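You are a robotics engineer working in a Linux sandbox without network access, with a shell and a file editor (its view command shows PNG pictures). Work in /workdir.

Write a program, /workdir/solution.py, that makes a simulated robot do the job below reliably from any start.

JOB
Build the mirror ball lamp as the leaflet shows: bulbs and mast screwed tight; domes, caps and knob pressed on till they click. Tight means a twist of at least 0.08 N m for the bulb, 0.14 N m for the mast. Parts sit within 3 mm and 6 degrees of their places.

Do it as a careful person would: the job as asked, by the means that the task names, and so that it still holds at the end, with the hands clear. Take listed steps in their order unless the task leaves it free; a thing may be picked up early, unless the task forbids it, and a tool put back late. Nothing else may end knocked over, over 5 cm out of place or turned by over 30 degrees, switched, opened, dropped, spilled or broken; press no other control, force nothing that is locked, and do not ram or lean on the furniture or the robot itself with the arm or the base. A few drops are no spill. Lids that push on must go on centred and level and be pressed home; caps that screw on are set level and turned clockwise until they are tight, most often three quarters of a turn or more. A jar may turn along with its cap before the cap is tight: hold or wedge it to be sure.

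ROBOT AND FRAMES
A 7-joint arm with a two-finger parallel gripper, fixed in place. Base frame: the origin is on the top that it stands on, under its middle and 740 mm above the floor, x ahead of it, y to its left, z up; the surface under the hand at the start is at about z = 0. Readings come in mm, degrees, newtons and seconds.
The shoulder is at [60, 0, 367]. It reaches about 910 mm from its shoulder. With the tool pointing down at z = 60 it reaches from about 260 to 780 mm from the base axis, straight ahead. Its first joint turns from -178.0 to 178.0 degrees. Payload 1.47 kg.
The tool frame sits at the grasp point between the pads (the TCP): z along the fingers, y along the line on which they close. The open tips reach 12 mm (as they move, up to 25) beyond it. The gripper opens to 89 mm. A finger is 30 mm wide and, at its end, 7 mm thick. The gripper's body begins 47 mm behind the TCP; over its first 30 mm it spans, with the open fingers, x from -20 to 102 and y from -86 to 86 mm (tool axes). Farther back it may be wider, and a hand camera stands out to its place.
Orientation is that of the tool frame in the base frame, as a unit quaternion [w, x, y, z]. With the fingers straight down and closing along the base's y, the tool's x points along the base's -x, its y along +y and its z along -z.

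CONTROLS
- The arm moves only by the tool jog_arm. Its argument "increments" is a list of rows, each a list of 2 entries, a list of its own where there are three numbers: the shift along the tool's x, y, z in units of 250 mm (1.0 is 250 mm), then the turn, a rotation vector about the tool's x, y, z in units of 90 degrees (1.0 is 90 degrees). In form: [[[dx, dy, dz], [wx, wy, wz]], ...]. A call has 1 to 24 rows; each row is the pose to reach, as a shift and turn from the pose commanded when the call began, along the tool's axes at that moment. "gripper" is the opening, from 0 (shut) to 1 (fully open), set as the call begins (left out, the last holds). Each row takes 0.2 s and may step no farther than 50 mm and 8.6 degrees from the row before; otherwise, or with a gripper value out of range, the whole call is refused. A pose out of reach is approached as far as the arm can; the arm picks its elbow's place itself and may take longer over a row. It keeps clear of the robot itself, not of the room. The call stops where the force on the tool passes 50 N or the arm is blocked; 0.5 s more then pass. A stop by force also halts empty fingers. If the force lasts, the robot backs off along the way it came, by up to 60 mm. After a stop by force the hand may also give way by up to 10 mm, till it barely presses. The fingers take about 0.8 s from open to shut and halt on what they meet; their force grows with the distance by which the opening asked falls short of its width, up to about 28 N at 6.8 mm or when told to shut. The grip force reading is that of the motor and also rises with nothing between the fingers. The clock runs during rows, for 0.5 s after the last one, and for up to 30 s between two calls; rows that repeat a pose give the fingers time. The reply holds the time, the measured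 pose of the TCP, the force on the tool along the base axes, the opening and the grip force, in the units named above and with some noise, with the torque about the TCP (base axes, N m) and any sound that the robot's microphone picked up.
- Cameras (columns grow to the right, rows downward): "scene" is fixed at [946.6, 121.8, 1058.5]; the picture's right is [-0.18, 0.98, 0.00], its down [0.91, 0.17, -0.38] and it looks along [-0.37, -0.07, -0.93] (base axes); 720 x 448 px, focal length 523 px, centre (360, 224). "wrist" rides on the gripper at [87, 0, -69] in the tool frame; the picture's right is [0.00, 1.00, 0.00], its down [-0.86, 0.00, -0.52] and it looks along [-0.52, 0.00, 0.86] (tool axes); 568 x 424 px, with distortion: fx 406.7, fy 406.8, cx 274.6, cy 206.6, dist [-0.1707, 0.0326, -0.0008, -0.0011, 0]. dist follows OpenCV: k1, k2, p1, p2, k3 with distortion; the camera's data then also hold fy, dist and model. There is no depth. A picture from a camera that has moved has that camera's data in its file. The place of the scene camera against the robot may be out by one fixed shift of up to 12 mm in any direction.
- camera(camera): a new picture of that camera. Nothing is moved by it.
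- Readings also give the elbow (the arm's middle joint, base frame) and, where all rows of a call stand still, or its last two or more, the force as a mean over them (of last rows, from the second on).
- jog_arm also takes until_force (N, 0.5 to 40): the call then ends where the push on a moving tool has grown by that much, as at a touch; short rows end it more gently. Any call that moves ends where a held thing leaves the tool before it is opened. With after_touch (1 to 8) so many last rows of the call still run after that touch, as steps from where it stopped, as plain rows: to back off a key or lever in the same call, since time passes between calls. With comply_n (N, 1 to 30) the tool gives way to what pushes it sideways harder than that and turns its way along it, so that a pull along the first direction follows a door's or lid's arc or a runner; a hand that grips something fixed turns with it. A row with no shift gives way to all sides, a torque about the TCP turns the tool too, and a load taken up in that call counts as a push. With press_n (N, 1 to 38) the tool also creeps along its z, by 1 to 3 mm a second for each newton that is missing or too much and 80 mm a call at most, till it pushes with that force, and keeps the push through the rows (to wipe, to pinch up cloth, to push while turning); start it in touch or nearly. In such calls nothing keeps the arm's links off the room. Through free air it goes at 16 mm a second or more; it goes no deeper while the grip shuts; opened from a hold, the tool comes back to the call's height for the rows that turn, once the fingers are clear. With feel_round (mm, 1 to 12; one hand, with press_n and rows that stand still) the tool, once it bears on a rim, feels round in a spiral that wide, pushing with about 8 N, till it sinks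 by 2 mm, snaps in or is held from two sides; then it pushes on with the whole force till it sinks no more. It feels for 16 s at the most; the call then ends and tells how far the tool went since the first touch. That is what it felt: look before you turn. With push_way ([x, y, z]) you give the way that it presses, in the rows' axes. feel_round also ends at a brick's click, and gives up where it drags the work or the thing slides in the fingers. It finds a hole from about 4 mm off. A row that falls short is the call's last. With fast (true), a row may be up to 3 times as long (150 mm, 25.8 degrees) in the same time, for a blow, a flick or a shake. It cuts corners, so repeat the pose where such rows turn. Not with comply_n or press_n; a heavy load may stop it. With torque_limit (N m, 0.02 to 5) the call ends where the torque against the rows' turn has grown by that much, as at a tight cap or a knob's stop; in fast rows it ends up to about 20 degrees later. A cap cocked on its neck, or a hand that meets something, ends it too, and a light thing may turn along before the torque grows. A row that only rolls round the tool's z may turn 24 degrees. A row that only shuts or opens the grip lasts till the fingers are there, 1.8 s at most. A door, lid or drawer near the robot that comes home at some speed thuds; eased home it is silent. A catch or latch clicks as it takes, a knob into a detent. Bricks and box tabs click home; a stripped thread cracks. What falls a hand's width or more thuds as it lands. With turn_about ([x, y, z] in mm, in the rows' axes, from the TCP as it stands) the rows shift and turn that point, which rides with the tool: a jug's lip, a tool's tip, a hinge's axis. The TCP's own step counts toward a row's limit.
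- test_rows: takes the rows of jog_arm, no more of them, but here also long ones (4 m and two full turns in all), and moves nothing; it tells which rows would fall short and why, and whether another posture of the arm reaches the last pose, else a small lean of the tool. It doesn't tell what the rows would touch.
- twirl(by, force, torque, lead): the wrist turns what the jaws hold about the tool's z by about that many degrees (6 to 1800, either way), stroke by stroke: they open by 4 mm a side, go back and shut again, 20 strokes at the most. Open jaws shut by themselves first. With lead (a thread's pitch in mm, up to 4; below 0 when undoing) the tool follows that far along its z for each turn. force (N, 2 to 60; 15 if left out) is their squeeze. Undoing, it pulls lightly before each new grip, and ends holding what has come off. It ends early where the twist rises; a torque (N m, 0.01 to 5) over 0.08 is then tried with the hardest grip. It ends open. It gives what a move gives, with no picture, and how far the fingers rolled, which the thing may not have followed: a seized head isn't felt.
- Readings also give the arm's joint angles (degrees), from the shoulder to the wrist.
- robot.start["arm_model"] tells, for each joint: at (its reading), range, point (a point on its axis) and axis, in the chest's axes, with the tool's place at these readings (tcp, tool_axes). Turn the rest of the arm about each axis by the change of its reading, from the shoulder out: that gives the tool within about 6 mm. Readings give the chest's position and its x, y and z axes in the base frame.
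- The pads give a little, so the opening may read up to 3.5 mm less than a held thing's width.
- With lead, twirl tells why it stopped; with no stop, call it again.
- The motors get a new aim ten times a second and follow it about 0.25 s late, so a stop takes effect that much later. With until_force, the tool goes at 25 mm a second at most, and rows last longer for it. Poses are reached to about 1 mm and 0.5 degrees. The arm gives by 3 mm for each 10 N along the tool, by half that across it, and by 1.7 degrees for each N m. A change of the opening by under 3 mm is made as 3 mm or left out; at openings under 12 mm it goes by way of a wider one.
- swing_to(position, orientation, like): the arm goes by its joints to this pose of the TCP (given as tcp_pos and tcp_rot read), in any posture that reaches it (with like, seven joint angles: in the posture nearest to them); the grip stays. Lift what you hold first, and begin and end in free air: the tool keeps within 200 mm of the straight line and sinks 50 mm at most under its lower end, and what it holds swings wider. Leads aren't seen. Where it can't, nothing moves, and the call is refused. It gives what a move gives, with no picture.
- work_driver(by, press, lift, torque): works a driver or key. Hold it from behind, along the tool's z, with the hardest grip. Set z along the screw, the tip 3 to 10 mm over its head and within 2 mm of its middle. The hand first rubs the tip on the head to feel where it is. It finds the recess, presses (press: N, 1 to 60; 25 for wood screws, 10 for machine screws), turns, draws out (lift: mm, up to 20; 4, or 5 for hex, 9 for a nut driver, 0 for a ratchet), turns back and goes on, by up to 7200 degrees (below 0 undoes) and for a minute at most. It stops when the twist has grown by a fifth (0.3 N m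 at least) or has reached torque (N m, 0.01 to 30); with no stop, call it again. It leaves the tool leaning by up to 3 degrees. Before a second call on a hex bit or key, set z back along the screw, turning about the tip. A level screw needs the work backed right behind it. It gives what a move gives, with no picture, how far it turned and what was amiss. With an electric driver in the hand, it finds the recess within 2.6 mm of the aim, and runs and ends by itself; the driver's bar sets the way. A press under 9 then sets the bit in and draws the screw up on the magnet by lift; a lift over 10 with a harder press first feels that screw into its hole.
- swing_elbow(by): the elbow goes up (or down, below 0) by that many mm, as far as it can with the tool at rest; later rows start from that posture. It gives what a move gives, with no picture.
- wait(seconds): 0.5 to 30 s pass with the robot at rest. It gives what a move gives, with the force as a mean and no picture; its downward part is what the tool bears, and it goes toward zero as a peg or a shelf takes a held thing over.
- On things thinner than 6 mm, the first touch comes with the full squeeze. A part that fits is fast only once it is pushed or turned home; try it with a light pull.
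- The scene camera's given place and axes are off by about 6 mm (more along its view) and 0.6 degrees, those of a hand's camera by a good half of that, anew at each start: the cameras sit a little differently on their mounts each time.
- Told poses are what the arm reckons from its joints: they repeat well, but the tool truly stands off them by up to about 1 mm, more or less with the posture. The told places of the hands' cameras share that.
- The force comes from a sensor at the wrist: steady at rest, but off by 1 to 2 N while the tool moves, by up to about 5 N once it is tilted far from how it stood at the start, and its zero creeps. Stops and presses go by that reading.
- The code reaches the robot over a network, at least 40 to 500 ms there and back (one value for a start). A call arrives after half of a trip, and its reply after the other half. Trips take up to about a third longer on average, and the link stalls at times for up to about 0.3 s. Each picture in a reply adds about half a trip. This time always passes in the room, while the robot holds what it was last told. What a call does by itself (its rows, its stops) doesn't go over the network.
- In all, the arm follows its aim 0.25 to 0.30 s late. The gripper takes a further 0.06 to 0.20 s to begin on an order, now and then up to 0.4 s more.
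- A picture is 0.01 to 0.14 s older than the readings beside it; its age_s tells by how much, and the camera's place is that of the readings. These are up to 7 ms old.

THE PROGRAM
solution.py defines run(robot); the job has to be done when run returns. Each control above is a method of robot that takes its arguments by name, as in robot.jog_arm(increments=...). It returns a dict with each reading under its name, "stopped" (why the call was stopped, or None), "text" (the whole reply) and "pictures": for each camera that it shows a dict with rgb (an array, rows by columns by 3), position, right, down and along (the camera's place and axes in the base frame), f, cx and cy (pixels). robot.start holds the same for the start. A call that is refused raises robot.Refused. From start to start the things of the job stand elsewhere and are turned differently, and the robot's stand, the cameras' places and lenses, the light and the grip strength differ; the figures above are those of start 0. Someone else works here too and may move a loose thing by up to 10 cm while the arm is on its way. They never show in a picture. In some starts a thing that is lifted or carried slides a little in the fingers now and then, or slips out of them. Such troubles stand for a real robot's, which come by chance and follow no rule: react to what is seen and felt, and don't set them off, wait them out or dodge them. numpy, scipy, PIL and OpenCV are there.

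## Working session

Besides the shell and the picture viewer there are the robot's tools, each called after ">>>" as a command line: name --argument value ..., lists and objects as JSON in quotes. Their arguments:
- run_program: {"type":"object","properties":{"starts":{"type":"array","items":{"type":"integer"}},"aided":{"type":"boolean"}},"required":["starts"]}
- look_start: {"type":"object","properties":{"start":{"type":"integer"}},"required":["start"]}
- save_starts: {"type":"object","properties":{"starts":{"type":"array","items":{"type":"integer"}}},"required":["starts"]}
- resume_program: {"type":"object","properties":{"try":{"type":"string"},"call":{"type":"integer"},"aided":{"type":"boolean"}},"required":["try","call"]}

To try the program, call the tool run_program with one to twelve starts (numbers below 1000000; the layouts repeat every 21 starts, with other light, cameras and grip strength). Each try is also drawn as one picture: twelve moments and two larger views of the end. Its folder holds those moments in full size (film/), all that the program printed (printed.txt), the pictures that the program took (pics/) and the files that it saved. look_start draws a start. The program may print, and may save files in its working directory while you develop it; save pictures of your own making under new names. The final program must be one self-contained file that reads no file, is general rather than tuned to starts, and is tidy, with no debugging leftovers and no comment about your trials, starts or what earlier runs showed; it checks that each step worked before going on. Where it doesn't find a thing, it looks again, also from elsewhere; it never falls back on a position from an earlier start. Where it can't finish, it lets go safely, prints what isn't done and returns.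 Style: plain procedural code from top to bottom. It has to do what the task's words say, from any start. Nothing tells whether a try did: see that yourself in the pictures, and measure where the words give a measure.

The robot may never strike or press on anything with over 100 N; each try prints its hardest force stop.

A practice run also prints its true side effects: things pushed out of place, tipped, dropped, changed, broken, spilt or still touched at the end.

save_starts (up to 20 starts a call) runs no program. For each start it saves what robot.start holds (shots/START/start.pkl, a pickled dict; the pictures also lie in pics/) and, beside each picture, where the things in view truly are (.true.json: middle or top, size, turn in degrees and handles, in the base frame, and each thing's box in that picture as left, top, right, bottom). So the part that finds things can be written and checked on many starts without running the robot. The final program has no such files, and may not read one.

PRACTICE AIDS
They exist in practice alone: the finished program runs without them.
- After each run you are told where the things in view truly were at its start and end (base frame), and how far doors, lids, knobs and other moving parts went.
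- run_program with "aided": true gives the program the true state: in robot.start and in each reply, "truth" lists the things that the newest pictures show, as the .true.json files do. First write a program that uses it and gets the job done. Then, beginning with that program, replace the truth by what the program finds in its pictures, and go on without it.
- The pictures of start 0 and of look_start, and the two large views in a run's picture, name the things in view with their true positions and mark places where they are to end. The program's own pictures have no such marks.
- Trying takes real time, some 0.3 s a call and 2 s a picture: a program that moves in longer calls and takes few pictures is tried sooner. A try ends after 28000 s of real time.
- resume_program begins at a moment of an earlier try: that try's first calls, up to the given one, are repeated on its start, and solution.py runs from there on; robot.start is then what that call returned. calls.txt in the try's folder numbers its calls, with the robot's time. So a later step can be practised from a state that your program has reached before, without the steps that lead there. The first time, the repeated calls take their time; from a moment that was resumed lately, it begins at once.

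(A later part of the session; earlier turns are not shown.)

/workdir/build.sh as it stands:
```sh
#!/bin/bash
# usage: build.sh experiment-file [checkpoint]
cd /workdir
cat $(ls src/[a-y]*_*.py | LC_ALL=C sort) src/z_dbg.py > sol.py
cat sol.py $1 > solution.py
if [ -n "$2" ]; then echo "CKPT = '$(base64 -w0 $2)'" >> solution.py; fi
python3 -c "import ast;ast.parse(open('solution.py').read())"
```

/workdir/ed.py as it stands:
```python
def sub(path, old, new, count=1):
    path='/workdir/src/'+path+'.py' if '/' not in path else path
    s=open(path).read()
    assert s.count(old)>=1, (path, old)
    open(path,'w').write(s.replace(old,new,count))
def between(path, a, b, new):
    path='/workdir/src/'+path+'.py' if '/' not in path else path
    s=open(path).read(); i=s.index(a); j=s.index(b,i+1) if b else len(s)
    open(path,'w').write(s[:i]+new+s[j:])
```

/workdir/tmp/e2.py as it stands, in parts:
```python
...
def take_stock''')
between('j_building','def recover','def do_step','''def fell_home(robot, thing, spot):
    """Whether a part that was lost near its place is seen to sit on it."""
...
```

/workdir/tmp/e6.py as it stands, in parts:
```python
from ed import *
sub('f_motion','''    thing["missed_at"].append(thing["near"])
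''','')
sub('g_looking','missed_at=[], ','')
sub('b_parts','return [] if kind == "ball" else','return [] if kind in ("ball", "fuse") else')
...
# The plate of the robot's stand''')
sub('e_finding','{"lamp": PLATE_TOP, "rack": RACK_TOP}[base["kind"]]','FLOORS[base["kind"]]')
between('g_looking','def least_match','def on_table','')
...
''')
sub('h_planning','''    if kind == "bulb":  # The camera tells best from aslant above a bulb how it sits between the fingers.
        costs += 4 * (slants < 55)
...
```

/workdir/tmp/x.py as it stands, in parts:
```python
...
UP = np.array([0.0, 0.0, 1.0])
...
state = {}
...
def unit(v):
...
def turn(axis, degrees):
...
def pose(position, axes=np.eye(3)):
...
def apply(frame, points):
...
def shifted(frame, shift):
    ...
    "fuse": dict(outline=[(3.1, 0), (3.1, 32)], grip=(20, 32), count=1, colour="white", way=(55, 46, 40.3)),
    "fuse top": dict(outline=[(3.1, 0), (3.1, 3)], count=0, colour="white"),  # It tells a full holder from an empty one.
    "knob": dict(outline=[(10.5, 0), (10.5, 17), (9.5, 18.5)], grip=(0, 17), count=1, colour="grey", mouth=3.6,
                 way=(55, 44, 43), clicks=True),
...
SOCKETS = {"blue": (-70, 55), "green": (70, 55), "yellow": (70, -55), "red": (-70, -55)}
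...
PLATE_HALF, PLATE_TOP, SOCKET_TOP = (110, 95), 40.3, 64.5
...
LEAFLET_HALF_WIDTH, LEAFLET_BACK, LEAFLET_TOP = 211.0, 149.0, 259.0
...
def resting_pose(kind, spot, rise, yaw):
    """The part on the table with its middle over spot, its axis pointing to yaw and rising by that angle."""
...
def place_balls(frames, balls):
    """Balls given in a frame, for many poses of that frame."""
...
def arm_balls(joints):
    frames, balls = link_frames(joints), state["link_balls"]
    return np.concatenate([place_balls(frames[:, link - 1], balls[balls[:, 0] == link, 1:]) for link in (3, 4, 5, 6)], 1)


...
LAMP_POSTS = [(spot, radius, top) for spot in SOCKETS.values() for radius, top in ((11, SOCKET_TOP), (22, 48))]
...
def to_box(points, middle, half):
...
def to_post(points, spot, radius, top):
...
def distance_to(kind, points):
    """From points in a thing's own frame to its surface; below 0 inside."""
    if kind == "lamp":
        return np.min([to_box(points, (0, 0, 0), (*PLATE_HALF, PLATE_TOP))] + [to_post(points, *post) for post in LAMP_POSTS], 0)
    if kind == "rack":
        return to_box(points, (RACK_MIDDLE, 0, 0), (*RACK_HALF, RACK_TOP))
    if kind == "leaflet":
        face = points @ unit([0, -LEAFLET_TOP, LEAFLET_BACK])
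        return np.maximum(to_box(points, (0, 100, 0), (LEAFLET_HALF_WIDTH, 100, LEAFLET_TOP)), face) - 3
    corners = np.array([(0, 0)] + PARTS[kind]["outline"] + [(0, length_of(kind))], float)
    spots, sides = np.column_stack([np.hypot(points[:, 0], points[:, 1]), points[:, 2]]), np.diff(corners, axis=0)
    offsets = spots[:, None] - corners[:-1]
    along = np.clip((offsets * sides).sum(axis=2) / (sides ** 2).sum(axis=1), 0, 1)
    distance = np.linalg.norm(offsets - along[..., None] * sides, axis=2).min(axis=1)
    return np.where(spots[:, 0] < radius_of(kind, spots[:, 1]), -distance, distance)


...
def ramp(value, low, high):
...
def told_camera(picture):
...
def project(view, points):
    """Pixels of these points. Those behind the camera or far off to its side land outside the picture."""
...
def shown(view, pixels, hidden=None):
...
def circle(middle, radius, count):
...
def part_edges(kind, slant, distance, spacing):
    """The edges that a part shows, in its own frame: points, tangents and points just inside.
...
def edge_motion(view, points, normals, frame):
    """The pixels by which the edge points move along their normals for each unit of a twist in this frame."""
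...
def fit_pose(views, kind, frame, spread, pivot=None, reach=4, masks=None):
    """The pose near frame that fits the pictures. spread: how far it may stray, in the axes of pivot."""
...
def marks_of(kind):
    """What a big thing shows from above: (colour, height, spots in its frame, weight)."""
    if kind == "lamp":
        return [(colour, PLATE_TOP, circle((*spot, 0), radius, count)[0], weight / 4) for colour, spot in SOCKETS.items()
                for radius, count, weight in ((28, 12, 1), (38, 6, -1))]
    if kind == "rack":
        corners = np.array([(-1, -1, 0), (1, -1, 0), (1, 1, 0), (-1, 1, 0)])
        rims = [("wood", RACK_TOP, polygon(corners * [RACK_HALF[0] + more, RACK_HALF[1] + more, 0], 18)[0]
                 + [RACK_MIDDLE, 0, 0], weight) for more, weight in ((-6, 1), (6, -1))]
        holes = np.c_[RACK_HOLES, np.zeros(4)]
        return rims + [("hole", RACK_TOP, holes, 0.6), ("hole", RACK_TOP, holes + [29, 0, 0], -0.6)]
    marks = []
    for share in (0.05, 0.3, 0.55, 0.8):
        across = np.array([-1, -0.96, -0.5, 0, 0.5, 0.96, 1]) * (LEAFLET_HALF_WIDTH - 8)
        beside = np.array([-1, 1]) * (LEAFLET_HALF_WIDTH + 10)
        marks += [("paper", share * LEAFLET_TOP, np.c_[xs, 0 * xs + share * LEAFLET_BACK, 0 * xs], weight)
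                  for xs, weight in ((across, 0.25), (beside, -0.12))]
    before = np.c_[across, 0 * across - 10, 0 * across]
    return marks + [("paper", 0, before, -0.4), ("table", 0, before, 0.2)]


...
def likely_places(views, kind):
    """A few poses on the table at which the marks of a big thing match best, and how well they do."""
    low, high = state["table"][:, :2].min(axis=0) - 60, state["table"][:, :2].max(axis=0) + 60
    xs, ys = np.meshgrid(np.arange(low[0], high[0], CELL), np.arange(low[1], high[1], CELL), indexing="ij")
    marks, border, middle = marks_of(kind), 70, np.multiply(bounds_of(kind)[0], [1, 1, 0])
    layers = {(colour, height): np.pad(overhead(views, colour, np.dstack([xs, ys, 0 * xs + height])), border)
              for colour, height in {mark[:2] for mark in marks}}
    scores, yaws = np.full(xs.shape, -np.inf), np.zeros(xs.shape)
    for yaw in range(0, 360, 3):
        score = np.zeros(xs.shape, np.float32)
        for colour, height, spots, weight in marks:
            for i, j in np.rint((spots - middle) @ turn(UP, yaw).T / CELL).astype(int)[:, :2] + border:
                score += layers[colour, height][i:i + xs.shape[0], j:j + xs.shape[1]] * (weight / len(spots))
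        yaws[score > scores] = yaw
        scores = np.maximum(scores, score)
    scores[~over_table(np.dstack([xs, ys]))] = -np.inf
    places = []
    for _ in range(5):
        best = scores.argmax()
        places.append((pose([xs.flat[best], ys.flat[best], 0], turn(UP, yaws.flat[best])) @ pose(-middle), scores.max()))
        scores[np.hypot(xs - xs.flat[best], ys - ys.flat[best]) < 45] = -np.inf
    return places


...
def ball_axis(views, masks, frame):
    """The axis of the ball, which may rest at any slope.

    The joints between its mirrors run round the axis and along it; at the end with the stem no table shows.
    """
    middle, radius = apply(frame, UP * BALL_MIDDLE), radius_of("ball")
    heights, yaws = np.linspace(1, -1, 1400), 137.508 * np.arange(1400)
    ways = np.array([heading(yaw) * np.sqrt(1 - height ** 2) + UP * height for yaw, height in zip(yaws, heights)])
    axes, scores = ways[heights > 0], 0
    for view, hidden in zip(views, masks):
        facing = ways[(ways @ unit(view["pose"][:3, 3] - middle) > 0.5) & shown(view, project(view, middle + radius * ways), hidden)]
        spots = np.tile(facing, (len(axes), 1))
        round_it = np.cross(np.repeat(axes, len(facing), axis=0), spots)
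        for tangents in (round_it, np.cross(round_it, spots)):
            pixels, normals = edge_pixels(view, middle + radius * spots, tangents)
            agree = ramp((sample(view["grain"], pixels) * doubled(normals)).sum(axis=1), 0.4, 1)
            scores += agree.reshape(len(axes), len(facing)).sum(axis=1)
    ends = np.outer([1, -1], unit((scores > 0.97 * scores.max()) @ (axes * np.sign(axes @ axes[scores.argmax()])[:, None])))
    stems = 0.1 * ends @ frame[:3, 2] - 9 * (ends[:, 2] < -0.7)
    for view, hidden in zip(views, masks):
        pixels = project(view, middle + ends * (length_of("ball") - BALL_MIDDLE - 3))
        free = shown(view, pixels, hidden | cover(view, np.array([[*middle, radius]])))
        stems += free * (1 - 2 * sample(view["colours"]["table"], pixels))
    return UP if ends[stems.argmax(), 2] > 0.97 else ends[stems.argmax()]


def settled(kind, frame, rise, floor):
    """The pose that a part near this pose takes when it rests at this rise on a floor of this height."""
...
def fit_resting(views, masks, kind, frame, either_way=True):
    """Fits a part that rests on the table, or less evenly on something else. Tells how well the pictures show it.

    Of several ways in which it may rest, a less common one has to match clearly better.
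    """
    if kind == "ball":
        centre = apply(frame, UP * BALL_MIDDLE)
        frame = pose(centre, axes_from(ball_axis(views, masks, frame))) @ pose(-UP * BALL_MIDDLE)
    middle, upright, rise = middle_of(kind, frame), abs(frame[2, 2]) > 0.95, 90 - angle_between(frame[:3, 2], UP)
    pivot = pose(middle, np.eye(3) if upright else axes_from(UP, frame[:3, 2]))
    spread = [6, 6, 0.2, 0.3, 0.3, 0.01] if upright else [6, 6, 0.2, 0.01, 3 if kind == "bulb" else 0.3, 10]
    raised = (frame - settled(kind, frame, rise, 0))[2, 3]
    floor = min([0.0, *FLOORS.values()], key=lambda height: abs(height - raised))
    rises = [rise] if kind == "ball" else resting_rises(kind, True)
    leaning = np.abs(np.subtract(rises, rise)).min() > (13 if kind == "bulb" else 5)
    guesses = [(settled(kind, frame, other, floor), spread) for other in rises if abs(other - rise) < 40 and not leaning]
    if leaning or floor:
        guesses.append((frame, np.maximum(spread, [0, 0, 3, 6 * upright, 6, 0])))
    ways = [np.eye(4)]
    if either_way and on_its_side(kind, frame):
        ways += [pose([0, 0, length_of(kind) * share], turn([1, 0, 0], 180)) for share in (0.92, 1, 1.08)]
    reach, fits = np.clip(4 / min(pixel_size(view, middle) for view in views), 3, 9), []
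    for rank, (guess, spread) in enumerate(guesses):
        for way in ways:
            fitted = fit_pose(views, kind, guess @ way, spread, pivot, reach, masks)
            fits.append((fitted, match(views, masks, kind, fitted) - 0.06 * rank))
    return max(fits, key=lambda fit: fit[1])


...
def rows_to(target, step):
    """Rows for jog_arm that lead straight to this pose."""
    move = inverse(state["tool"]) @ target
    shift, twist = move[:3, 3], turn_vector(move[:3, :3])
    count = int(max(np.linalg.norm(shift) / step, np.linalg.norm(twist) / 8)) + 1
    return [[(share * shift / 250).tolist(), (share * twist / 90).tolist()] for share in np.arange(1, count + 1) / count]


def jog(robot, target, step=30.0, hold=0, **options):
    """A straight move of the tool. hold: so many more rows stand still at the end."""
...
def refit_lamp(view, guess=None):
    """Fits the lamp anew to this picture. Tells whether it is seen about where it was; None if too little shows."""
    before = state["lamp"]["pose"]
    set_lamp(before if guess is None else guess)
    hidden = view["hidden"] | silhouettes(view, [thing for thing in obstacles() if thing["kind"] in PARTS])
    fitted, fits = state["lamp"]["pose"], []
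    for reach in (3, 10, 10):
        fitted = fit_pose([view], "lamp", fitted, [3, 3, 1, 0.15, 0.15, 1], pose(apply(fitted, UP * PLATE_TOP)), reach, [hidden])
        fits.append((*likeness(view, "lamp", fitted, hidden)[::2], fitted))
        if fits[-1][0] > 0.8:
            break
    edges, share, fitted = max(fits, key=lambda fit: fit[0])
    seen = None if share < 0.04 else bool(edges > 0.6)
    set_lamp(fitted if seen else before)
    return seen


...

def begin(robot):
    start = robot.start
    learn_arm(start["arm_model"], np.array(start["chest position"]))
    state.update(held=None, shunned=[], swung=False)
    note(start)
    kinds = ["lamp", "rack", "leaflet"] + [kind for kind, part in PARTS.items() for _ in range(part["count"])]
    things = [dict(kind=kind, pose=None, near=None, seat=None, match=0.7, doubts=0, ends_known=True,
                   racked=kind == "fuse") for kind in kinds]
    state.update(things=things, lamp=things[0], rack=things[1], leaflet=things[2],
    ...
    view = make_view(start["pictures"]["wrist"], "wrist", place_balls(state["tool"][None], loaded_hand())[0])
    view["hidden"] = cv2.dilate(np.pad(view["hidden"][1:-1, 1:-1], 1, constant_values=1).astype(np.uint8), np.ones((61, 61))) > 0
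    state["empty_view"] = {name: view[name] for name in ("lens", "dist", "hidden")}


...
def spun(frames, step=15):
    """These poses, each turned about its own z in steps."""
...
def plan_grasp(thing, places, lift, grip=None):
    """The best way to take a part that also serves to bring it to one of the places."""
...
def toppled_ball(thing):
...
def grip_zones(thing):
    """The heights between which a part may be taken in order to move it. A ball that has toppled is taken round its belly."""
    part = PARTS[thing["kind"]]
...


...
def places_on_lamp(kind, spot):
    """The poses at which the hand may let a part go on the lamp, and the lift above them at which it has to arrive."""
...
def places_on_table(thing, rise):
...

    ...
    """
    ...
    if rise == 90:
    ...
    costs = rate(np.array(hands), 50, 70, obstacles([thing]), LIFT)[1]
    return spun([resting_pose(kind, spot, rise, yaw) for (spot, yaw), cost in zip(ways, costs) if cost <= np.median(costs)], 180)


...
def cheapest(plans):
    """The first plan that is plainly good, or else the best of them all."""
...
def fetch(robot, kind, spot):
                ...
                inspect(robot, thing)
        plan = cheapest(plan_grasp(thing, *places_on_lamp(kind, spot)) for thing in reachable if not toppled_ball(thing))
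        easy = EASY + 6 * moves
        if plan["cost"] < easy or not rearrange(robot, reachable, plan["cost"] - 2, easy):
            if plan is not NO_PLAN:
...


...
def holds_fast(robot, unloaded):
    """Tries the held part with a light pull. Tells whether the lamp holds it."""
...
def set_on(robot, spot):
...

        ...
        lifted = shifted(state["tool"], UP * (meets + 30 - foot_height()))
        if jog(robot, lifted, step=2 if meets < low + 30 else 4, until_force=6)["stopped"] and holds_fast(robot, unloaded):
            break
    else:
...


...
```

```bash
cd /workdir; cat src/d_pictures.py
```

```text
# ---------------------------------------------------------------- pictures

TABLE_TINT = np.array([0.19, -0.20])
# Hue (degrees in the plane of log red/green and log blue/green), its spread, and the least saturation.
HUES = {"red": (-3, 28, 0.25), "orange": (-48, 17, 0.5), "yellow": (-82, 17, 0.36), "green": (-145, 40, 0.18),
        "blue": (120, 32, 0.24), "purple": (62, 28, 0.3), "tan": (-52, 24, 0.17), "pale": (-75, 36, 0.1)}


def ramp(value, low, high):
    return np.clip((value - low) / (high - low), 0, 1)


def told_camera(picture):
    axes = np.column_stack([picture["right"], picture["down"], picture["along"]])
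    return pose(picture["position"], Rotation.from_matrix(axes).as_matrix())


def log_tints(picture):
    """Per pixel: log brightness, log red/green and log blue/green."""
    logs = np.log(cv2.GaussianBlur(picture["rgb"].astype(np.float32), (0, 0), 0.8) + 4)
    return np.dstack([logs.mean(axis=2), logs[..., 0] - logs[..., 1], logs[..., 2] - logs[..., 1]])


def colour_cast(pictures):
    """How far a camera's colours are off, judged by the table, which is the commonest warm colour."""
    tints = np.vstack([log_tints(picture)[::2, ::2].reshape(-1, 3) for picture in pictures])
    warm = tints[(tints[:, 0] > 3.8) & (tints[:, 0] < 5.35) & (tints[:, 1] - tints[:, 2] > 0.22), 1:]
    counts, reds, blues = np.histogram2d(*warm.T, bins=60, range=[[-0.3, 0.9], [-0.9, 0.3]])
    i, j = np.unravel_index(cv2.GaussianBlur(counts, (0, 0), 1.5).argmax(), counts.shape)
    return np.median(warm[np.hypot(warm[:, 0] - reds[i], warm[:, 1] - blues[j]) < 0.1], axis=0) - TABLE_TINT


def make_view(picture, camera, balls):
    """A picture made ready for matching. Pixels that the given balls (the robot) cover are marked as hidden."""
    view = dict(pose=told_camera(picture), hidden=np.zeros(picture["rgb"].shape[:2], bool), dist=picture.get("dist", np.zeros(5)),
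                lens=np.array([[picture["f"], 0, picture["cx"]], [0, picture.get("fy", picture["f"]), picture["cy"]],
                               [0, 0, 1.0]]))
    if camera == "wrist":
        view["tool"] = view["pose"] @ inverse(state["told_mount"])
        view["pose"] = view["tool"] @ state["camera_mount"]
    light, red, blue = np.moveaxis(log_tints(picture) - np.r_[0, state["cast"][camera]].astype(np.float32), 2, 0)
    hue, saturation = np.degrees(np.arctan2(blue, red)), np.hypot(red, blue)
    warmth = (red * TABLE_TINT[0] + blue * TABLE_TINT[1]) / (TABLE_TINT @ TABLE_TINT)
    colours = {name: ramp(np.abs((hue - middle + 180) % 360 - 180), spread * 1.2, spread * 0.7)
               * ramp(saturation, least * 0.7, least * 1.2) * ramp(light, 2.2, 2.8)
               for name, (middle, spread, least) in HUES.items()}
    colours["grey"] = ramp(warmth, 0.75, 0.4) * ramp(saturation, 0.45, 0.3) * ramp(light, 2.9, 3.5)
    colours["table"] = ramp(np.hypot(red - TABLE_TINT[0], blue - TABLE_TINT[1]), 0.16, 0.1) * ramp(light, 3.0, 3.4)
    colours["paper"] = ramp(warmth, 1.0, 0.75) * ramp(saturation, 0.4, 0.3) * ramp(light, 4.1, 4.6)
    tan = np.maximum(colours.pop("tan"), colours.pop("pale") * ramp(light, 5.1, 5.3)) * ramp(saturation, 0.7, 0.55) + 1e-4
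    around = cv2.blur(light * tan, (121, 121)) / cv2.blur(tan, (121, 121))
    colours["wood"] = tan * ramp(light - around, 0.04, 0.18)
    colours["hole"] = ramp(cv2.morphologyEx(light, cv2.MORPH_BLACKHAT, np.ones((27, 27))), 0.08, 0.3)
    brighter = ramp(cv2.morphologyEx(light, cv2.MORPH_TOPHAT, np.ones((27, 27))), 0.15, 0.35)
    colours["white"] = np.maximum(brighter * ramp(warmth, 1.0, 0.75) * ramp(saturation, 0.45, 0.3), 0.6 * colours["grey"])
    view["colours"] = {name: colour.astype(np.float16) for name, colour in colours.items()}

    logs = np.log(cv2.GaussianBlur(picture["rgb"].astype(np.float32), (0, 0), 0.7) + 40)
    view["shades"] = logs @ np.array([[0.33, 0.34, 0.33], [1.6, -1.6, 0], [0.8, 0.8, -1.6]], np.float32).T
    dx, dy = (cv2.Sobel(view["shades"], cv2.CV_32F, *order, scale=1 / 8) for order in ((1, 0), (0, 1)))
    xx, xy, yy = (cv2.GaussianBlur((a * b).sum(axis=2), (0, 0), 0.9) for a, b in ((dx, dx), (dx, dy), (dy, dy)))
    view["noise"] = np.sqrt(np.median((xx + yy)[light > 3.8])) if (light > 3.8).any() else 0.01
    view["grain"] = np.dstack([xx - yy, 2 * xy]) / (xx + yy + 0.02 ** 2 + (2 * view["noise"]) ** 2)[..., None]
    view["hidden"] = cover(view, balls)
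    return view


def project(view, points):
    """Pixels of these points. Those behind the camera or far off to its side land outside the picture."""
    local = (np.asarray(points, float) - view["pose"][:3, 3]) @ view["pose"][:3, :3]
    depth = np.maximum(local[..., 2], 1e-3)
    x, y = local[..., 0] / depth, local[..., 1] / depth
    k1, k2, p1, p2, k3 = view["dist"]
    square = np.minimum(x * x + y * y, 2.0)
    radial = 1 + square * (k1 + square * (k2 + square * k3))
    bent = np.stack([x * radial + 2 * p1 * x * y + p2 * (square + 2 * x * x),
                     y * radial + 2 * p2 * x * y + p1 * (square + 2 * y * y)], axis=-1)
    return np.clip(bent * view["lens"].diagonal()[:2] + view["lens"][:2, 2], -5000, 5000)


def pixel_size(view, point):
    return np.linalg.norm(point - view["pose"][:3, 3], axis=-1) / view["lens"][0, 0]


def cover(view, balls):
    """The mask of the pixels that these balls cover."""
    mask = np.zeros(view["hidden"].shape, np.uint8)
    depths = (balls[:, :3] - view["pose"][:3, 3]) @ view["pose"][:3, 2]
    for pixel, radius, depth in zip(project(view, balls[:, :3]), balls[:, 3], depths):
        if depth > 3 * radius:
            cv2.circle(mask, (round(pixel[0]), round(pixel[1])), round(radius * view["lens"][0, 0] / depth + 2), 1, -1)
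    return mask.astype(bool)


def sample(image, pixels):
    """The nearest pixels' values; those of the border outside the picture."""
    columns, rows = np.moveaxis(np.rint(pixels).astype(int), -1, 0)
    return image[np.clip(rows, 0, image.shape[0] - 1), np.clip(columns, 0, image.shape[1] - 1)].astype(np.float32)


def shown(view, pixels, hidden=None):
    height, width = view["hidden"].shape
    inside = (pixels[..., 0] > 2) & (pixels[..., 0] < width - 3) & (pixels[..., 1] > 2) & (pixels[..., 1] < height - 3)
    return inside & (sample(view["hidden"] if hidden is None else hidden, pixels) == 0)


# ---------------------------------------------------------------- what things look like

LAMP_CIRCLES = [(31.15, PLATE_TOP), (25.1, PLATE_TOP), (11.15, SOCKET_TOP), (7, SOCKET_TOP - 0.7)]


def circle(middle, radius, count):
    angles = np.arange(count) * 2 * np.pi / count
    spokes = np.column_stack([np.cos(angles), np.sin(angles), np.zeros(count)])
    return np.asarray(middle, float) + radius * spokes, np.cross(UP, spokes)


def polygon(corners, spacing):
    points, tangents = [], []
    for a, b in zip(np.array(corners, float), np.roll(corners, -1, axis=0)):
        count = int(np.linalg.norm(b - a) / spacing)
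        points.append(a + (np.arange(count)[:, None] + 0.5) / count * (b - a))
        tangents.append(np.tile(unit(b - a), (count, 1)))
    return np.vstack(points), np.vstack(tangents)


def block(middle, half, top, foot=0.0):
    """Points along the upper and lower edges of a box."""
    corners = np.array([(-1, -1), (1, -1), (1, 1), (-1, 1)]) * half + middle
    return np.vstack([polygon(np.c_[corners, [height] * 4], 24)[0] for height in (foot, top)]
                     + [np.c_[corners, [height] * 4] for height in (foot, top)])


def pieces_of(kind):
    """Convex pieces that make up a thing, each as points in the thing's frame."""
    if kind == "lamp":
        return [block((0, 0), PLATE_HALF, PLATE_TOP)] + [
            np.vstack([circle((*spot, height), radius, 12)[0] for height in (PLATE_TOP, top)])
            for spot, radius, top in LAMP_POSTS]
    if kind == "rack":
        return [block((RACK_MIDDLE, 0), RACK_HALF, RACK_TOP)]
    if kind == "leaflet":
        top = np.linspace((-LEAFLET_HALF_WIDTH, LEAFLET_BACK, LEAFLET_TOP), (LEAFLET_HALF_WIDTH, LEAFLET_BACK, LEAFLET_TOP), 20)
        return [np.vstack([block((0, 90), (LEAFLET_HALF_WIDTH, 90), 0), top])]
    if kind == "stand":
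        return [block(STAND_MIDDLE, STAND_HALF, 100, 60)] + [
            np.vstack([circle((0, 0, height), radius, 24)[0] for height in heights])
            for radius, heights in ((102, (0, 60)), (70, (100, 300)))]
    rings = [circle((0, 0, height), radius, 20)[0] for radius, height in PARTS[kind]["outline"]]
    return [np.vstack(pair) for pair in zip(rings, rings[1:])]


def silhouettes(view, things, margin=1):
    """The mask of the pixels that these things cover, and so many more round them."""
    mask = np.zeros(view["hidden"].shape, np.uint8)
    for thing in things:
        for piece in pieces_of(thing["kind"]):
            points = apply(thing["pose"], piece)
            points = points[(points - view["pose"][:3, 3]) @ view["pose"][:3, 2] > 15]
            if len(points) > 2:
                cv2.fillConvexPoly(mask, cv2.convexHull(np.rint(project(view, points)).astype(np.int32)), 1)
    return cv2.dilate(mask, np.ones((2 * margin + 1,) * 2)) > 0


@functools.cache
def part_edges(kind, slant, distance, spacing):
    """The edges that a part shows, in its own frame: points, tangents and points just inside.

    The eye is on the side of x, at this distance from the part's middle and this angle from its axis.
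    """
    part, eye = PARTS[kind], turn([0, 1, 0], slant) @ UP * distance + UP * length_of(kind) / 2
    profile = np.array([(0, 0)] + part["outline"] + [(0, length_of(kind))], float)
    steps = np.diff(profile, axis=0)
    normals = unit(steps[:, ::-1] * [1, -1])
    distance = max(eye[0], 1e-6)
    rows = []  # radius, height, angle, tangent (outward, round, up), normal (outward, up)
    for i, (radius, height) in enumerate(profile[1:-1]):
        before, after = normals[i], normals[i + 1]
        if before[0] * after[1] - before[1] * after[0] > 0:
            count = int(2 * np.pi * radius / spacing) + 1
            angles = np.arange(count) * 2 * np.pi / count
            faces = [n[0] * (distance * np.cos(angles) - radius) + n[1] * (eye[2] - height) > 0 for n in (before, after)]
            keep = faces[0] | faces[1] if before @ after < 0.5 else faces[0] ^ faces[1]
            rows += [(radius, height, angle, 0, 1, 0, *unit(before + after)) for angle in angles[keep]]
    for start, step, normal in zip(profile, steps, normals):
        if normal[0] > 0.2:
            cosine = (start[0] - normal[1] * (eye[2] - start[1]) / normal[0]) / distance
            count = round(np.hypot(*step) / spacing) if abs(cosine) < 1 else 0
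            rows += [(*(start + step * (k + 0.5) / count), side * np.arccos(cosine), -normal[1], 0, normal[0], *normal)
                     for k in range(count) for side in (-1, 1)]
    radius, height, angle, t_out, t_round, t_up, n_out, n_up = np.array(rows).T[..., None]
    spokes = np.hstack([np.cos(angle), np.sin(angle), 0 * angle])
    points, tangents = radius * spokes + height * UP, t_out * spokes + t_round * np.cross(UP, spokes) + t_up * UP
    inner = points - (0.22 * radius + 1) * (n_out * spokes + n_up * UP)
    path = points[:, None] + unit(eye - points)[:, None] * np.array([2, 4, 7, 11, 16, 23, 32, 45])[:, None]
    keep = (np.hypot(path[..., 0], path[..., 1]) > radius_of(kind, path[..., 2]) - 0.8).all(axis=1)
    points, tangents = points[keep], tangents[keep]
    hole = (part.get("mouth"), 0) if eye[2] < 0 else part.get("bore") if eye[2] > length_of(kind) else None
    if hole and hole[0]:
        rim, rim_tangents = circle([0, 0, hole[1]], hole[0], int(2 * np.pi * hole[0] / spacing) + 4)
        top = rim + (eye - rim) * (length_of(kind) - hole[1]) / (eye[2] - hole[1]) * (hole[1] > 0)
        keep = np.hypot(top[:, 0], top[:, 1]) < radius_of(kind) - 1
        points, tangents = np.vstack([points, rim[keep]]), np.vstack([tangents, rim_tangents[keep]])
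    return points, tangents, inner


def edges_of(kind, frame, view, spacing):
    """In the base frame: edge points, their tangents, and points that should have the thing's colour."""
    if kind == "lamp":
        lines = [circle((x, y, height), radius, int(6.3 * radius / spacing)) for x, y in SOCKETS.values()
                 for radius, height in LAMP_CIRCLES]
        inner = np.zeros((0, 3))
    elif kind == "rack":
        corners = np.array([(-1, -1), (1, -1), (1, 1), (-1, 1)]) * RACK_HALF + [RACK_MIDDLE, 0]
        lines = [polygon(np.c_[corners, [RACK_TOP] * 4], spacing * 2)]
        lines += [circle((x, y, RACK_TOP), 7.6, int(60 / spacing)) for x, y in RACK_HOLES]
        inner = (lines[0][0] - [RACK_MIDDLE, 0, 0]) * [0.95, 0.7, 1] + [RACK_MIDDLE, 0, 0]
    elif kind == "leaflet":
        half, middle = LEAFLET_HALF_WIDTH, np.array([0, LEAFLET_BACK, LEAFLET_TOP]) / 2
        lines = [polygon([(-half, 0, 0), (half, 0, 0), (half, *middle[1:] * 2), (-half, *middle[1:] * 2)], spacing * 3)]
        inner = (lines[0][0] - middle) * 0.96 + middle
    else:
        x, y, z = (view["pose"][:3, 3] - middle_of(kind, frame)) @ frame[:3, :3]
        side = max(math.hypot(x, y), 1e-9)
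        slant, distance = math.degrees(math.atan2(side, z)), math.hypot(side, z)
        points, tangents, inner = part_edges(kind, 2 * round(slant / 2), 1.07 ** round(math.log(distance, 1.07)), spacing)
        frame = frame @ pose([0, 0, 0], [[x / side, -y / side, 0], [y / side, x / side, 0], [0, 0, 1]])
        lines = [(points, tangents)]
    points, tangents = (np.vstack(column) for column in zip(*lines))
    return apply(frame, points), tangents @ frame[:3, :3].T, apply(frame, inner)


def colour_map(view, kind):
    return view["colours"][PARTS[kind]["colour"] if kind in PARTS else "wood" if kind == "rack" else "paper"]


def edge_pixels(view, points, tangents):
    pixels = project(view, points)
    along = unit(project(view, points + 0.3 * tangents) - pixels)
    return pixels, np.column_stack([along[:, 1], -along[:, 0]])


def doubled(normals):
    """Directions with their angles doubled, as the grain map holds them."""
    return np.column_stack([normals[:, 0] ** 2 - normals[:, 1] ** 2, 2 * normals[:, 0] * normals[:, 1]])


# ---------------------------------------------------------------- fitting a pose to the edges

def edge_offsets(view, points, tangents, reach, hidden=None):
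    """For the visible points: the point, its normal in the picture, the pixels to the nearest clear edge, a weight."""
    pixels, normals = edge_pixels(view, points, tangents)
    seen = shown(view, pixels, hidden)
    points, pixels, normals = points[seen], pixels[seen], normals[seen]
    if not len(points):
        return points, normals, np.zeros(0), np.zeros(0)
    steps = np.arange(-reach - 1.5, reach + 1.6, 0.25)
    lines = (pixels[:, None] + normals[:, None] * steps[:, None]).astype(np.float32)
    shades = cv2.remap(view["shades"], lines[..., 0], lines[..., 1], cv2.INTER_LINEAR, borderMode=cv2.BORDER_REPLICATE)
    slope, steps = np.linalg.norm(shades[:, 4:] - shades[:, :-4], axis=2), steps[2:-2]
    peaks = (slope >= np.roll(slope, 1, axis=1)) & (slope >= np.roll(slope, -1, axis=1)) & (np.abs(steps) <= reach)
    best = (np.sqrt(slope) * peaks * np.exp(-0.5 * (steps / reach) ** 2)).argmax(axis=1)
    strength = (slope * peaks)[np.arange(len(best)), best]
    share = np.clip(slope - 0.7 * strength[:, None], 0, None) * (np.abs(steps - steps[best, None]) < 1.1)
    offsets = (share * steps).sum(axis=1) / (share.sum(axis=1) + 1e-9)
    facing = ramp((sample(view["grain"], pixels + normals * offsets[:, None]) * doubled(normals)).sum(axis=1), 0, 0.6)
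    return points, normals, offsets, facing * ramp(strength, 1.5 * view["noise"], 1.5 * view["noise"] + 0.04)


def likeness(view, kind, frame, hidden=None):
    """How well the picture shows this thing there: (edges, colour, share of it in view), each up to 1."""
    points, tangents, inner = edges_of(kind, frame, view, 1.5)
    _, _, offsets, weights = edge_offsets(view, points, tangents, 2.5, hidden)
    if len(offsets) < 8:
        return 0.0, 0.0, 0.0
    slack = 0.8 + 0.3 / pixel_size(view, frame[:3, 3])
    inner = project(view, inner)
    inner = inner[shown(view, inner, hidden)]
    return (np.mean(weights * np.exp(-0.5 * (offsets / slack) ** 2)),
            sample(colour_map(view, kind), inner).mean() if len(inner) else 1.0, len(offsets) / len(points))


def ring_offsets(view, frame, reach, hidden):
    """The same for the middle lines of the lamp's coloured rings, which can be told from much farther off."""
    rows = []
    for colour, spot in SOCKETS.items():
        points, tangents = circle((*spot, PLATE_TOP), 28.15, 60)
        points = apply(frame, points)
        pixels, normals = edge_pixels(view, points, tangents @ frame[:3, :3].T)
        seen = shown(view, pixels, hidden)
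        half_band = 2.85 / pixel_size(view, points[0])
        steps = np.linspace(-1, 1, 41) * (reach + half_band + 1)
        band = sample(view["colours"][colour], pixels[seen, None] + normals[seen, None] * steps[:, None])
        width = band.sum(axis=1) * (steps[1] - steps[0]) / (2 * half_band)
        rows.append((points[seen], normals[seen], band @ steps / (band.sum(axis=1) + 1e-6),
                     ramp(width, 0.3, 0.7) * ramp(width, 2.0, 1.6)))
    return [np.concatenate(column) for column in zip(*rows)]


def offsets_of(view, kind, frame, reach, hidden=None):
    if kind == "lamp" and reach > 3:
        return ring_offsets(view, frame, reach, hidden)
    return edge_offsets(view, *edges_of(kind, frame, view, 1.5)[:2], reach, hidden)


def nudged(frame, twist):
    """The frame shifted (mm) and turned (degrees) in its own axes."""
    return frame @ pose(twist[:3], turn_matrix(twist[3:]))


def edge_motion(view, points, normals, frame):
    """The pixels by which the edge points move along their normals for each unit of a twist in this frame."""
    axes = frame[:3, :3].T[:, None]
    moves = np.concatenate([axes + 0 * points, np.radians(np.cross(axes, points - frame[:3, 3]))])
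    return ((project(view, points + 0.1 * moves) - project(view, points)) * normals).sum(axis=2).T / 0.1


def robust_step(motion, offsets, weights, reach, moved, spread):
    """The change of the unknowns that brings the model onto the edges, held back by how far they may stray."""
    step, prior = np.zeros(len(spread)), np.diag(1 / np.square(spread))
    for scale in (reach, reach / 2, reach / 3, reach / 4):
        trust = weights / (1 + ((offsets - motion @ step) / scale) ** 2) ** 2 * 0.5
        step = np.linalg.solve(motion.T @ (motion * trust[:, None]) + prior,
                               motion.T @ (offsets * trust) - prior @ moved)
    return step


def fit_pose(views, kind, frame, spread, pivot=None, reach=4, masks=None):
    """The pose near frame that fits the pictures. spread: how far it may stray, in the axes of pivot."""
    if pivot is None:
        pivot = pose(middle_of(kind, frame) if kind in PARTS else frame[:3, 3])
    local, moved = inverse(pivot) @ frame, np.zeros(6)
    for reach in (reach, 0.7 * reach + 0.6, 0.4 * reach + 1.2, 2, 2):
        rows = []
        for view, hidden in zip(views, masks or [None] * len(views)):
            points, normals, offsets, weights = offsets_of(view, kind, frame, reach, hidden)
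            rows.append((edge_motion(view, points, normals, shifted(pivot, pivot[:3, :3] @ moved[:3])), offsets, weights))
        moved += robust_step(*(np.concatenate(column) for column in zip(*rows)), reach, moved, spread)
        frame = nudged(pivot, moved) @ local
    return frame


def calibrate(views, lamp):
    """Corrects the place of the hand's camera on its mount, from pictures of the lamp. Gives the lamp's pose."""
    spread = np.array([4, 4, 4, 0.6, 0.6, 0.6, 10, 10, 1, 0.15, 0.15, 4])
    first_mount, first_lamp, moved = state["camera_mount"], lamp, np.zeros(12)
    for reach in (14, 12, 9, 6, 4, 2.5, 2, 2):
        rows = []
        for view in views:
            points, normals, offsets, weights = offsets_of(view, "lamp", lamp, reach)
            motion = [-edge_motion(view, points, normals, view["pose"]), edge_motion(view, points, normals, lamp)]
            rows.append((np.hstack(motion), offsets, weights))
        moved += robust_step(*(np.concatenate(column) for column in zip(*rows)), reach, moved, spread)
        state["camera_mount"], lamp = nudged(first_mount, moved[:6]), nudged(first_lamp, moved[6:])
        for view in views:
            view["pose"] = view["tool"] @ state["camera_mount"]
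    return lamp
```

```bash
cd /workdir; export PYTHONPATH=.:$PYTHONPATH; cp -r src bak/src_040; python3 - <<'EOF'
from ed import *
sub('b_parts','''    "fuse top": dict(outline=[(3.1, 0), (3.1, 3)], count=0, colour="white"),  # It tells a full holder from an empty one.
''','''    "fuse top": dict(outline=[(3.1, 0), (3.1, 3)], count=0, colour="white"),  # What shows of a fuse in its holder.
''')
sub('c_arm','''    return np.concatenate([place_balls(frames[:, link - 1], balls[balls[:, 0] == link, 1:]) for link in (3, 4, 5, 6)], 1)''',
'''    return np.hstack([place_balls(frames[:, link - 1], balls[balls[:, 0] == link, 1:]) for link in (3, 4, 5, 6)])''')
sub('c_room','''        return np.min([to_box(points, (0, 0, 0), (*PLATE_HALF, PLATE_TOP))] + [to_post(points, *post) for post in LAMP_POSTS], 0)''',
'''        plate = to_box(points, (0, 0, 0), (*PLATE_HALF, PLATE_TOP))
        return np.min([plate] + [to_post(points, *post) for post in LAMP_POSTS], axis=0)''')
sub('d_pictures','''    view = dict(pose=told_camera(picture), hidden=np.zeros(picture["rgb"].shape[:2], bool), dist=picture.get("dist", np.zeros(5)),
                lens=np.array([[picture["f"], 0, picture["cx"]], [0, picture.get("fy", picture["f"]), picture["cy"]],
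                               [0, 0, 1.0]]))''','''    lens = [[picture["f"], 0, picture["cx"]], [0, picture.get("fy", picture["f"]), picture["cy"]], [0, 0, 1.0]]
    view = dict(pose=told_camera(picture), lens=np.array(lens), dist=picture.get("dist", np.zeros(5)),
                hidden=np.zeros(picture["rgb"].shape[:2], bool))''')
sub('d_pictures','''    tan = np.maximum(colours.pop("tan"), colours.pop("pale") * ramp(light, 5.1, 5.3)) * ramp(saturation, 0.7, 0.55) + 1e-4
''','''    tan = np.maximum(colours.pop("tan"), colours.pop("pale") * ramp(light, 5.1, 5.3))
    tan = tan * ramp(saturation, 0.7, 0.55) + 1e-4
''')
sub('d_pictures','''    colours["white"] = np.maximum(brighter * ramp(warmth, 1.0, 0.75) * ramp(saturation, 0.45, 0.3), 0.6 * colours["grey"])
''','''    neutral = ramp(warmth, 1.0, 0.75) * ramp(saturation, 0.45, 0.3)
    colours["white"] = np.maximum(brighter * neutral, 0.6 * colours["grey"])
''')
sub('d_pictures','''        top = np.linspace((-LEAFLET_HALF_WIDTH, LEAFLET_BACK, LEAFLET_TOP), (LEAFLET_HALF_WIDTH, LEAFLET_BACK, LEAFLET_TOP), 20)
''','''        top = [(x, LEAFLET_BACK, LEAFLET_TOP) for x in np.linspace(-LEAFLET_HALF_WIDTH, LEAFLET_HALF_WIDTH, 20)]
''')
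sub('d_pictures','''            faces = [n[0] * (distance * np.cos(angles) - radius) + n[1] * (eye[2] - height) > 0 for n in (before, after)]
''','''            faces = [out * (distance * np.cos(angles) - radius) + up * (eye[2] - height) > 0
                     for out, up in (before, after)]
''')
sub('d_pictures','''        slant, distance = math.degrees(math.atan2(side, z)), math.hypot(side, z)
        points, tangents, inner = part_edges(kind, 2 * round(slant / 2), 1.07 ** round(math.log(distance, 1.07)), spacing)
''','''        slant = 2 * round(math.degrees(math.atan2(side, z)) / 2)
        distance = 1.07 ** round(math.log(math.hypot(side, z), 1.07))
        points, tangents, inner = part_edges(kind, slant, distance, spacing)
''')
sub('d_pictures','''            rows.append((edge_motion(view, points, normals, shifted(pivot, pivot[:3, :3] @ moved[:3])), offsets, weights))
''','''            motion = edge_motion(view, points, normals, shifted(pivot, pivot[:3, :3] @ moved[:3]))
            rows.append((motion, offsets, weights))
''')
sub('e_finding','''        return [(colour, PLATE_TOP, circle((*spot, 0), radius, count)[0], weight / 4) for colour, spot in SOCKETS.items()
                for radius, count, weight in ((28, 12, 1), (38, 6, -1))]''','''        return [(colour, PLATE_TOP, circle((*spot, 0), radius, count)[0], weight / 4)
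                for colour, spot in SOCKETS.items() for radius, count, weight in ((28, 12, 1), (38, 6, -1))]''')
sub('e_finding','''        places.append((pose([xs.flat[best], ys.flat[best], 0], turn(UP, yaws.flat[best])) @ pose(-middle), scores.max()))
''','''        frame = pose([xs.flat[best], ys.flat[best], 0], turn(UP, yaws.flat[best])) @ pose(-middle)
        places.append((frame, scores.max()))
''')
sub('e_finding','''        facing = ways[(ways @ unit(view["pose"][:3, 3] - middle) > 0.5) & shown(view, project(view, middle + radius * ways), hidden)]
''','''        seen = shown(view, project(view, middle + radius * ways), hidden)
        facing = ways[seen & (ways @ unit(view["pose"][:3, 3] - middle) > 0.5)]
''')
sub('e_finding','''    ends = np.outer([1, -1], unit((scores > 0.97 * scores.max()) @ (axes * np.sign(axes @ axes[scores.argmax()])[:, None])))
''','''    aligned = axes * np.sign(axes @ axes[scores.argmax()])[:, None]
    ends = np.outer([1, -1], unit((scores > 0.97 * scores.max()) @ aligned))
''')
sub('e_finding','''    guesses = [(settled(kind, frame, other, floor), spread) for other in rises if abs(other - rise) < 40 and not leaning]
''','''    guesses = [(settled(kind, frame, other, floor), spread)
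               for other in rises if abs(other - rise) < 40 and not leaning]
''')
sub('f_motion','''    return [[(share * shift / 250).tolist(), (share * twist / 90).tolist()] for share in np.arange(1, count + 1) / count]
''','''    shares = np.arange(1, count + 1) / count
    return [[(share * shift / 250).tolist(), (share * twist / 90).tolist()] for share in shares]
''')
sub('g_looking','''        fitted = fit_pose([view], "lamp", fitted, [3, 3, 1, 0.15, 0.15, 1], pose(apply(fitted, UP * PLATE_TOP)), reach, [hidden])
''','''        pivot = pose(apply(fitted, UP * PLATE_TOP))
        fitted = fit_pose([view], "lamp", fitted, [3, 3, 1, 0.15, 0.15, 1], pivot, reach, [hidden])
''')
sub('g_looking','''    view["hidden"] = cv2.dilate(np.pad(view["hidden"][1:-1, 1:-1], 1, constant_values=1).astype(np.uint8), np.ones((61, 61))) > 0
    state["empty_view"] = {name: view[name] for name in ("lens", "dist", "hidden")}
''','''    hand_and_border = np.pad(view["hidden"][1:-1, 1:-1], 1, constant_values=1).astype(np.uint8)
    state["empty_view"] = dict(lens=view["lens"], dist=view["dist"],
                               hidden=cv2.dilate(hand_and_border, np.ones((61, 61))) > 0)
''')
sub('g_looking','''def begin(robot):
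''','''def begin(robot):
    """Sets up the state from what the robot tells at the start."""
''')
sub('h_planning','''    """The heights between which a part may be taken in order to move it. A ball that has toppled is taken round its belly."""''',
'''    """The heights between which a part may be taken in order to move it; a toppled ball only round its belly."""''')
sub('h_planning','''    return spun([resting_pose(kind, spot, rise, yaw) for (spot, yaw), cost in zip(ways, costs) if cost <= np.median(costs)], 180)
''','''    handy = [way for way, cost in zip(ways, costs) if cost <= np.median(costs)]
    return spun([resting_pose(kind, spot, rise, yaw) for spot, yaw in handy], 180)
''')
sub('j_building','''        plan = cheapest(plan_grasp(thing, *places_on_lamp(kind, spot)) for thing in reachable if not toppled_ball(thing))
''','''        plan = cheapest(plan_grasp(thing, *places_on_lamp(kind, spot))
                        for thing in reachable if not toppled_ball(thing))
''')
sub('j_building','''        if jog(robot, lifted, step=2 if meets < low + 30 else 4, until_force=6)["stopped"] and holds_fast(robot, unloaded):
''','''        stuck = jog(robot, lifted, step=2 if meets < low + 30 else 4, until_force=6)["stopped"]
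        if stuck and holds_fast(robot, unloaded):
''')
EOF
python3 final.py tmp/x.py; ./build.sh empty.py; timeout 500 python3 smoke.py 14 2>&1 | tail -25 | cut -c1-150
```

```text
unused: ['run']
long: [] lines 2427
layout 14
0|304 rearrange c4.5/sl40/tilt40/o18 True
0|331 rearrange c6.3/sl30/tilt30/o18 True
0|358 rearrange c3.6/sl10/tilt10/o18 True
  t 70 clock 646
```

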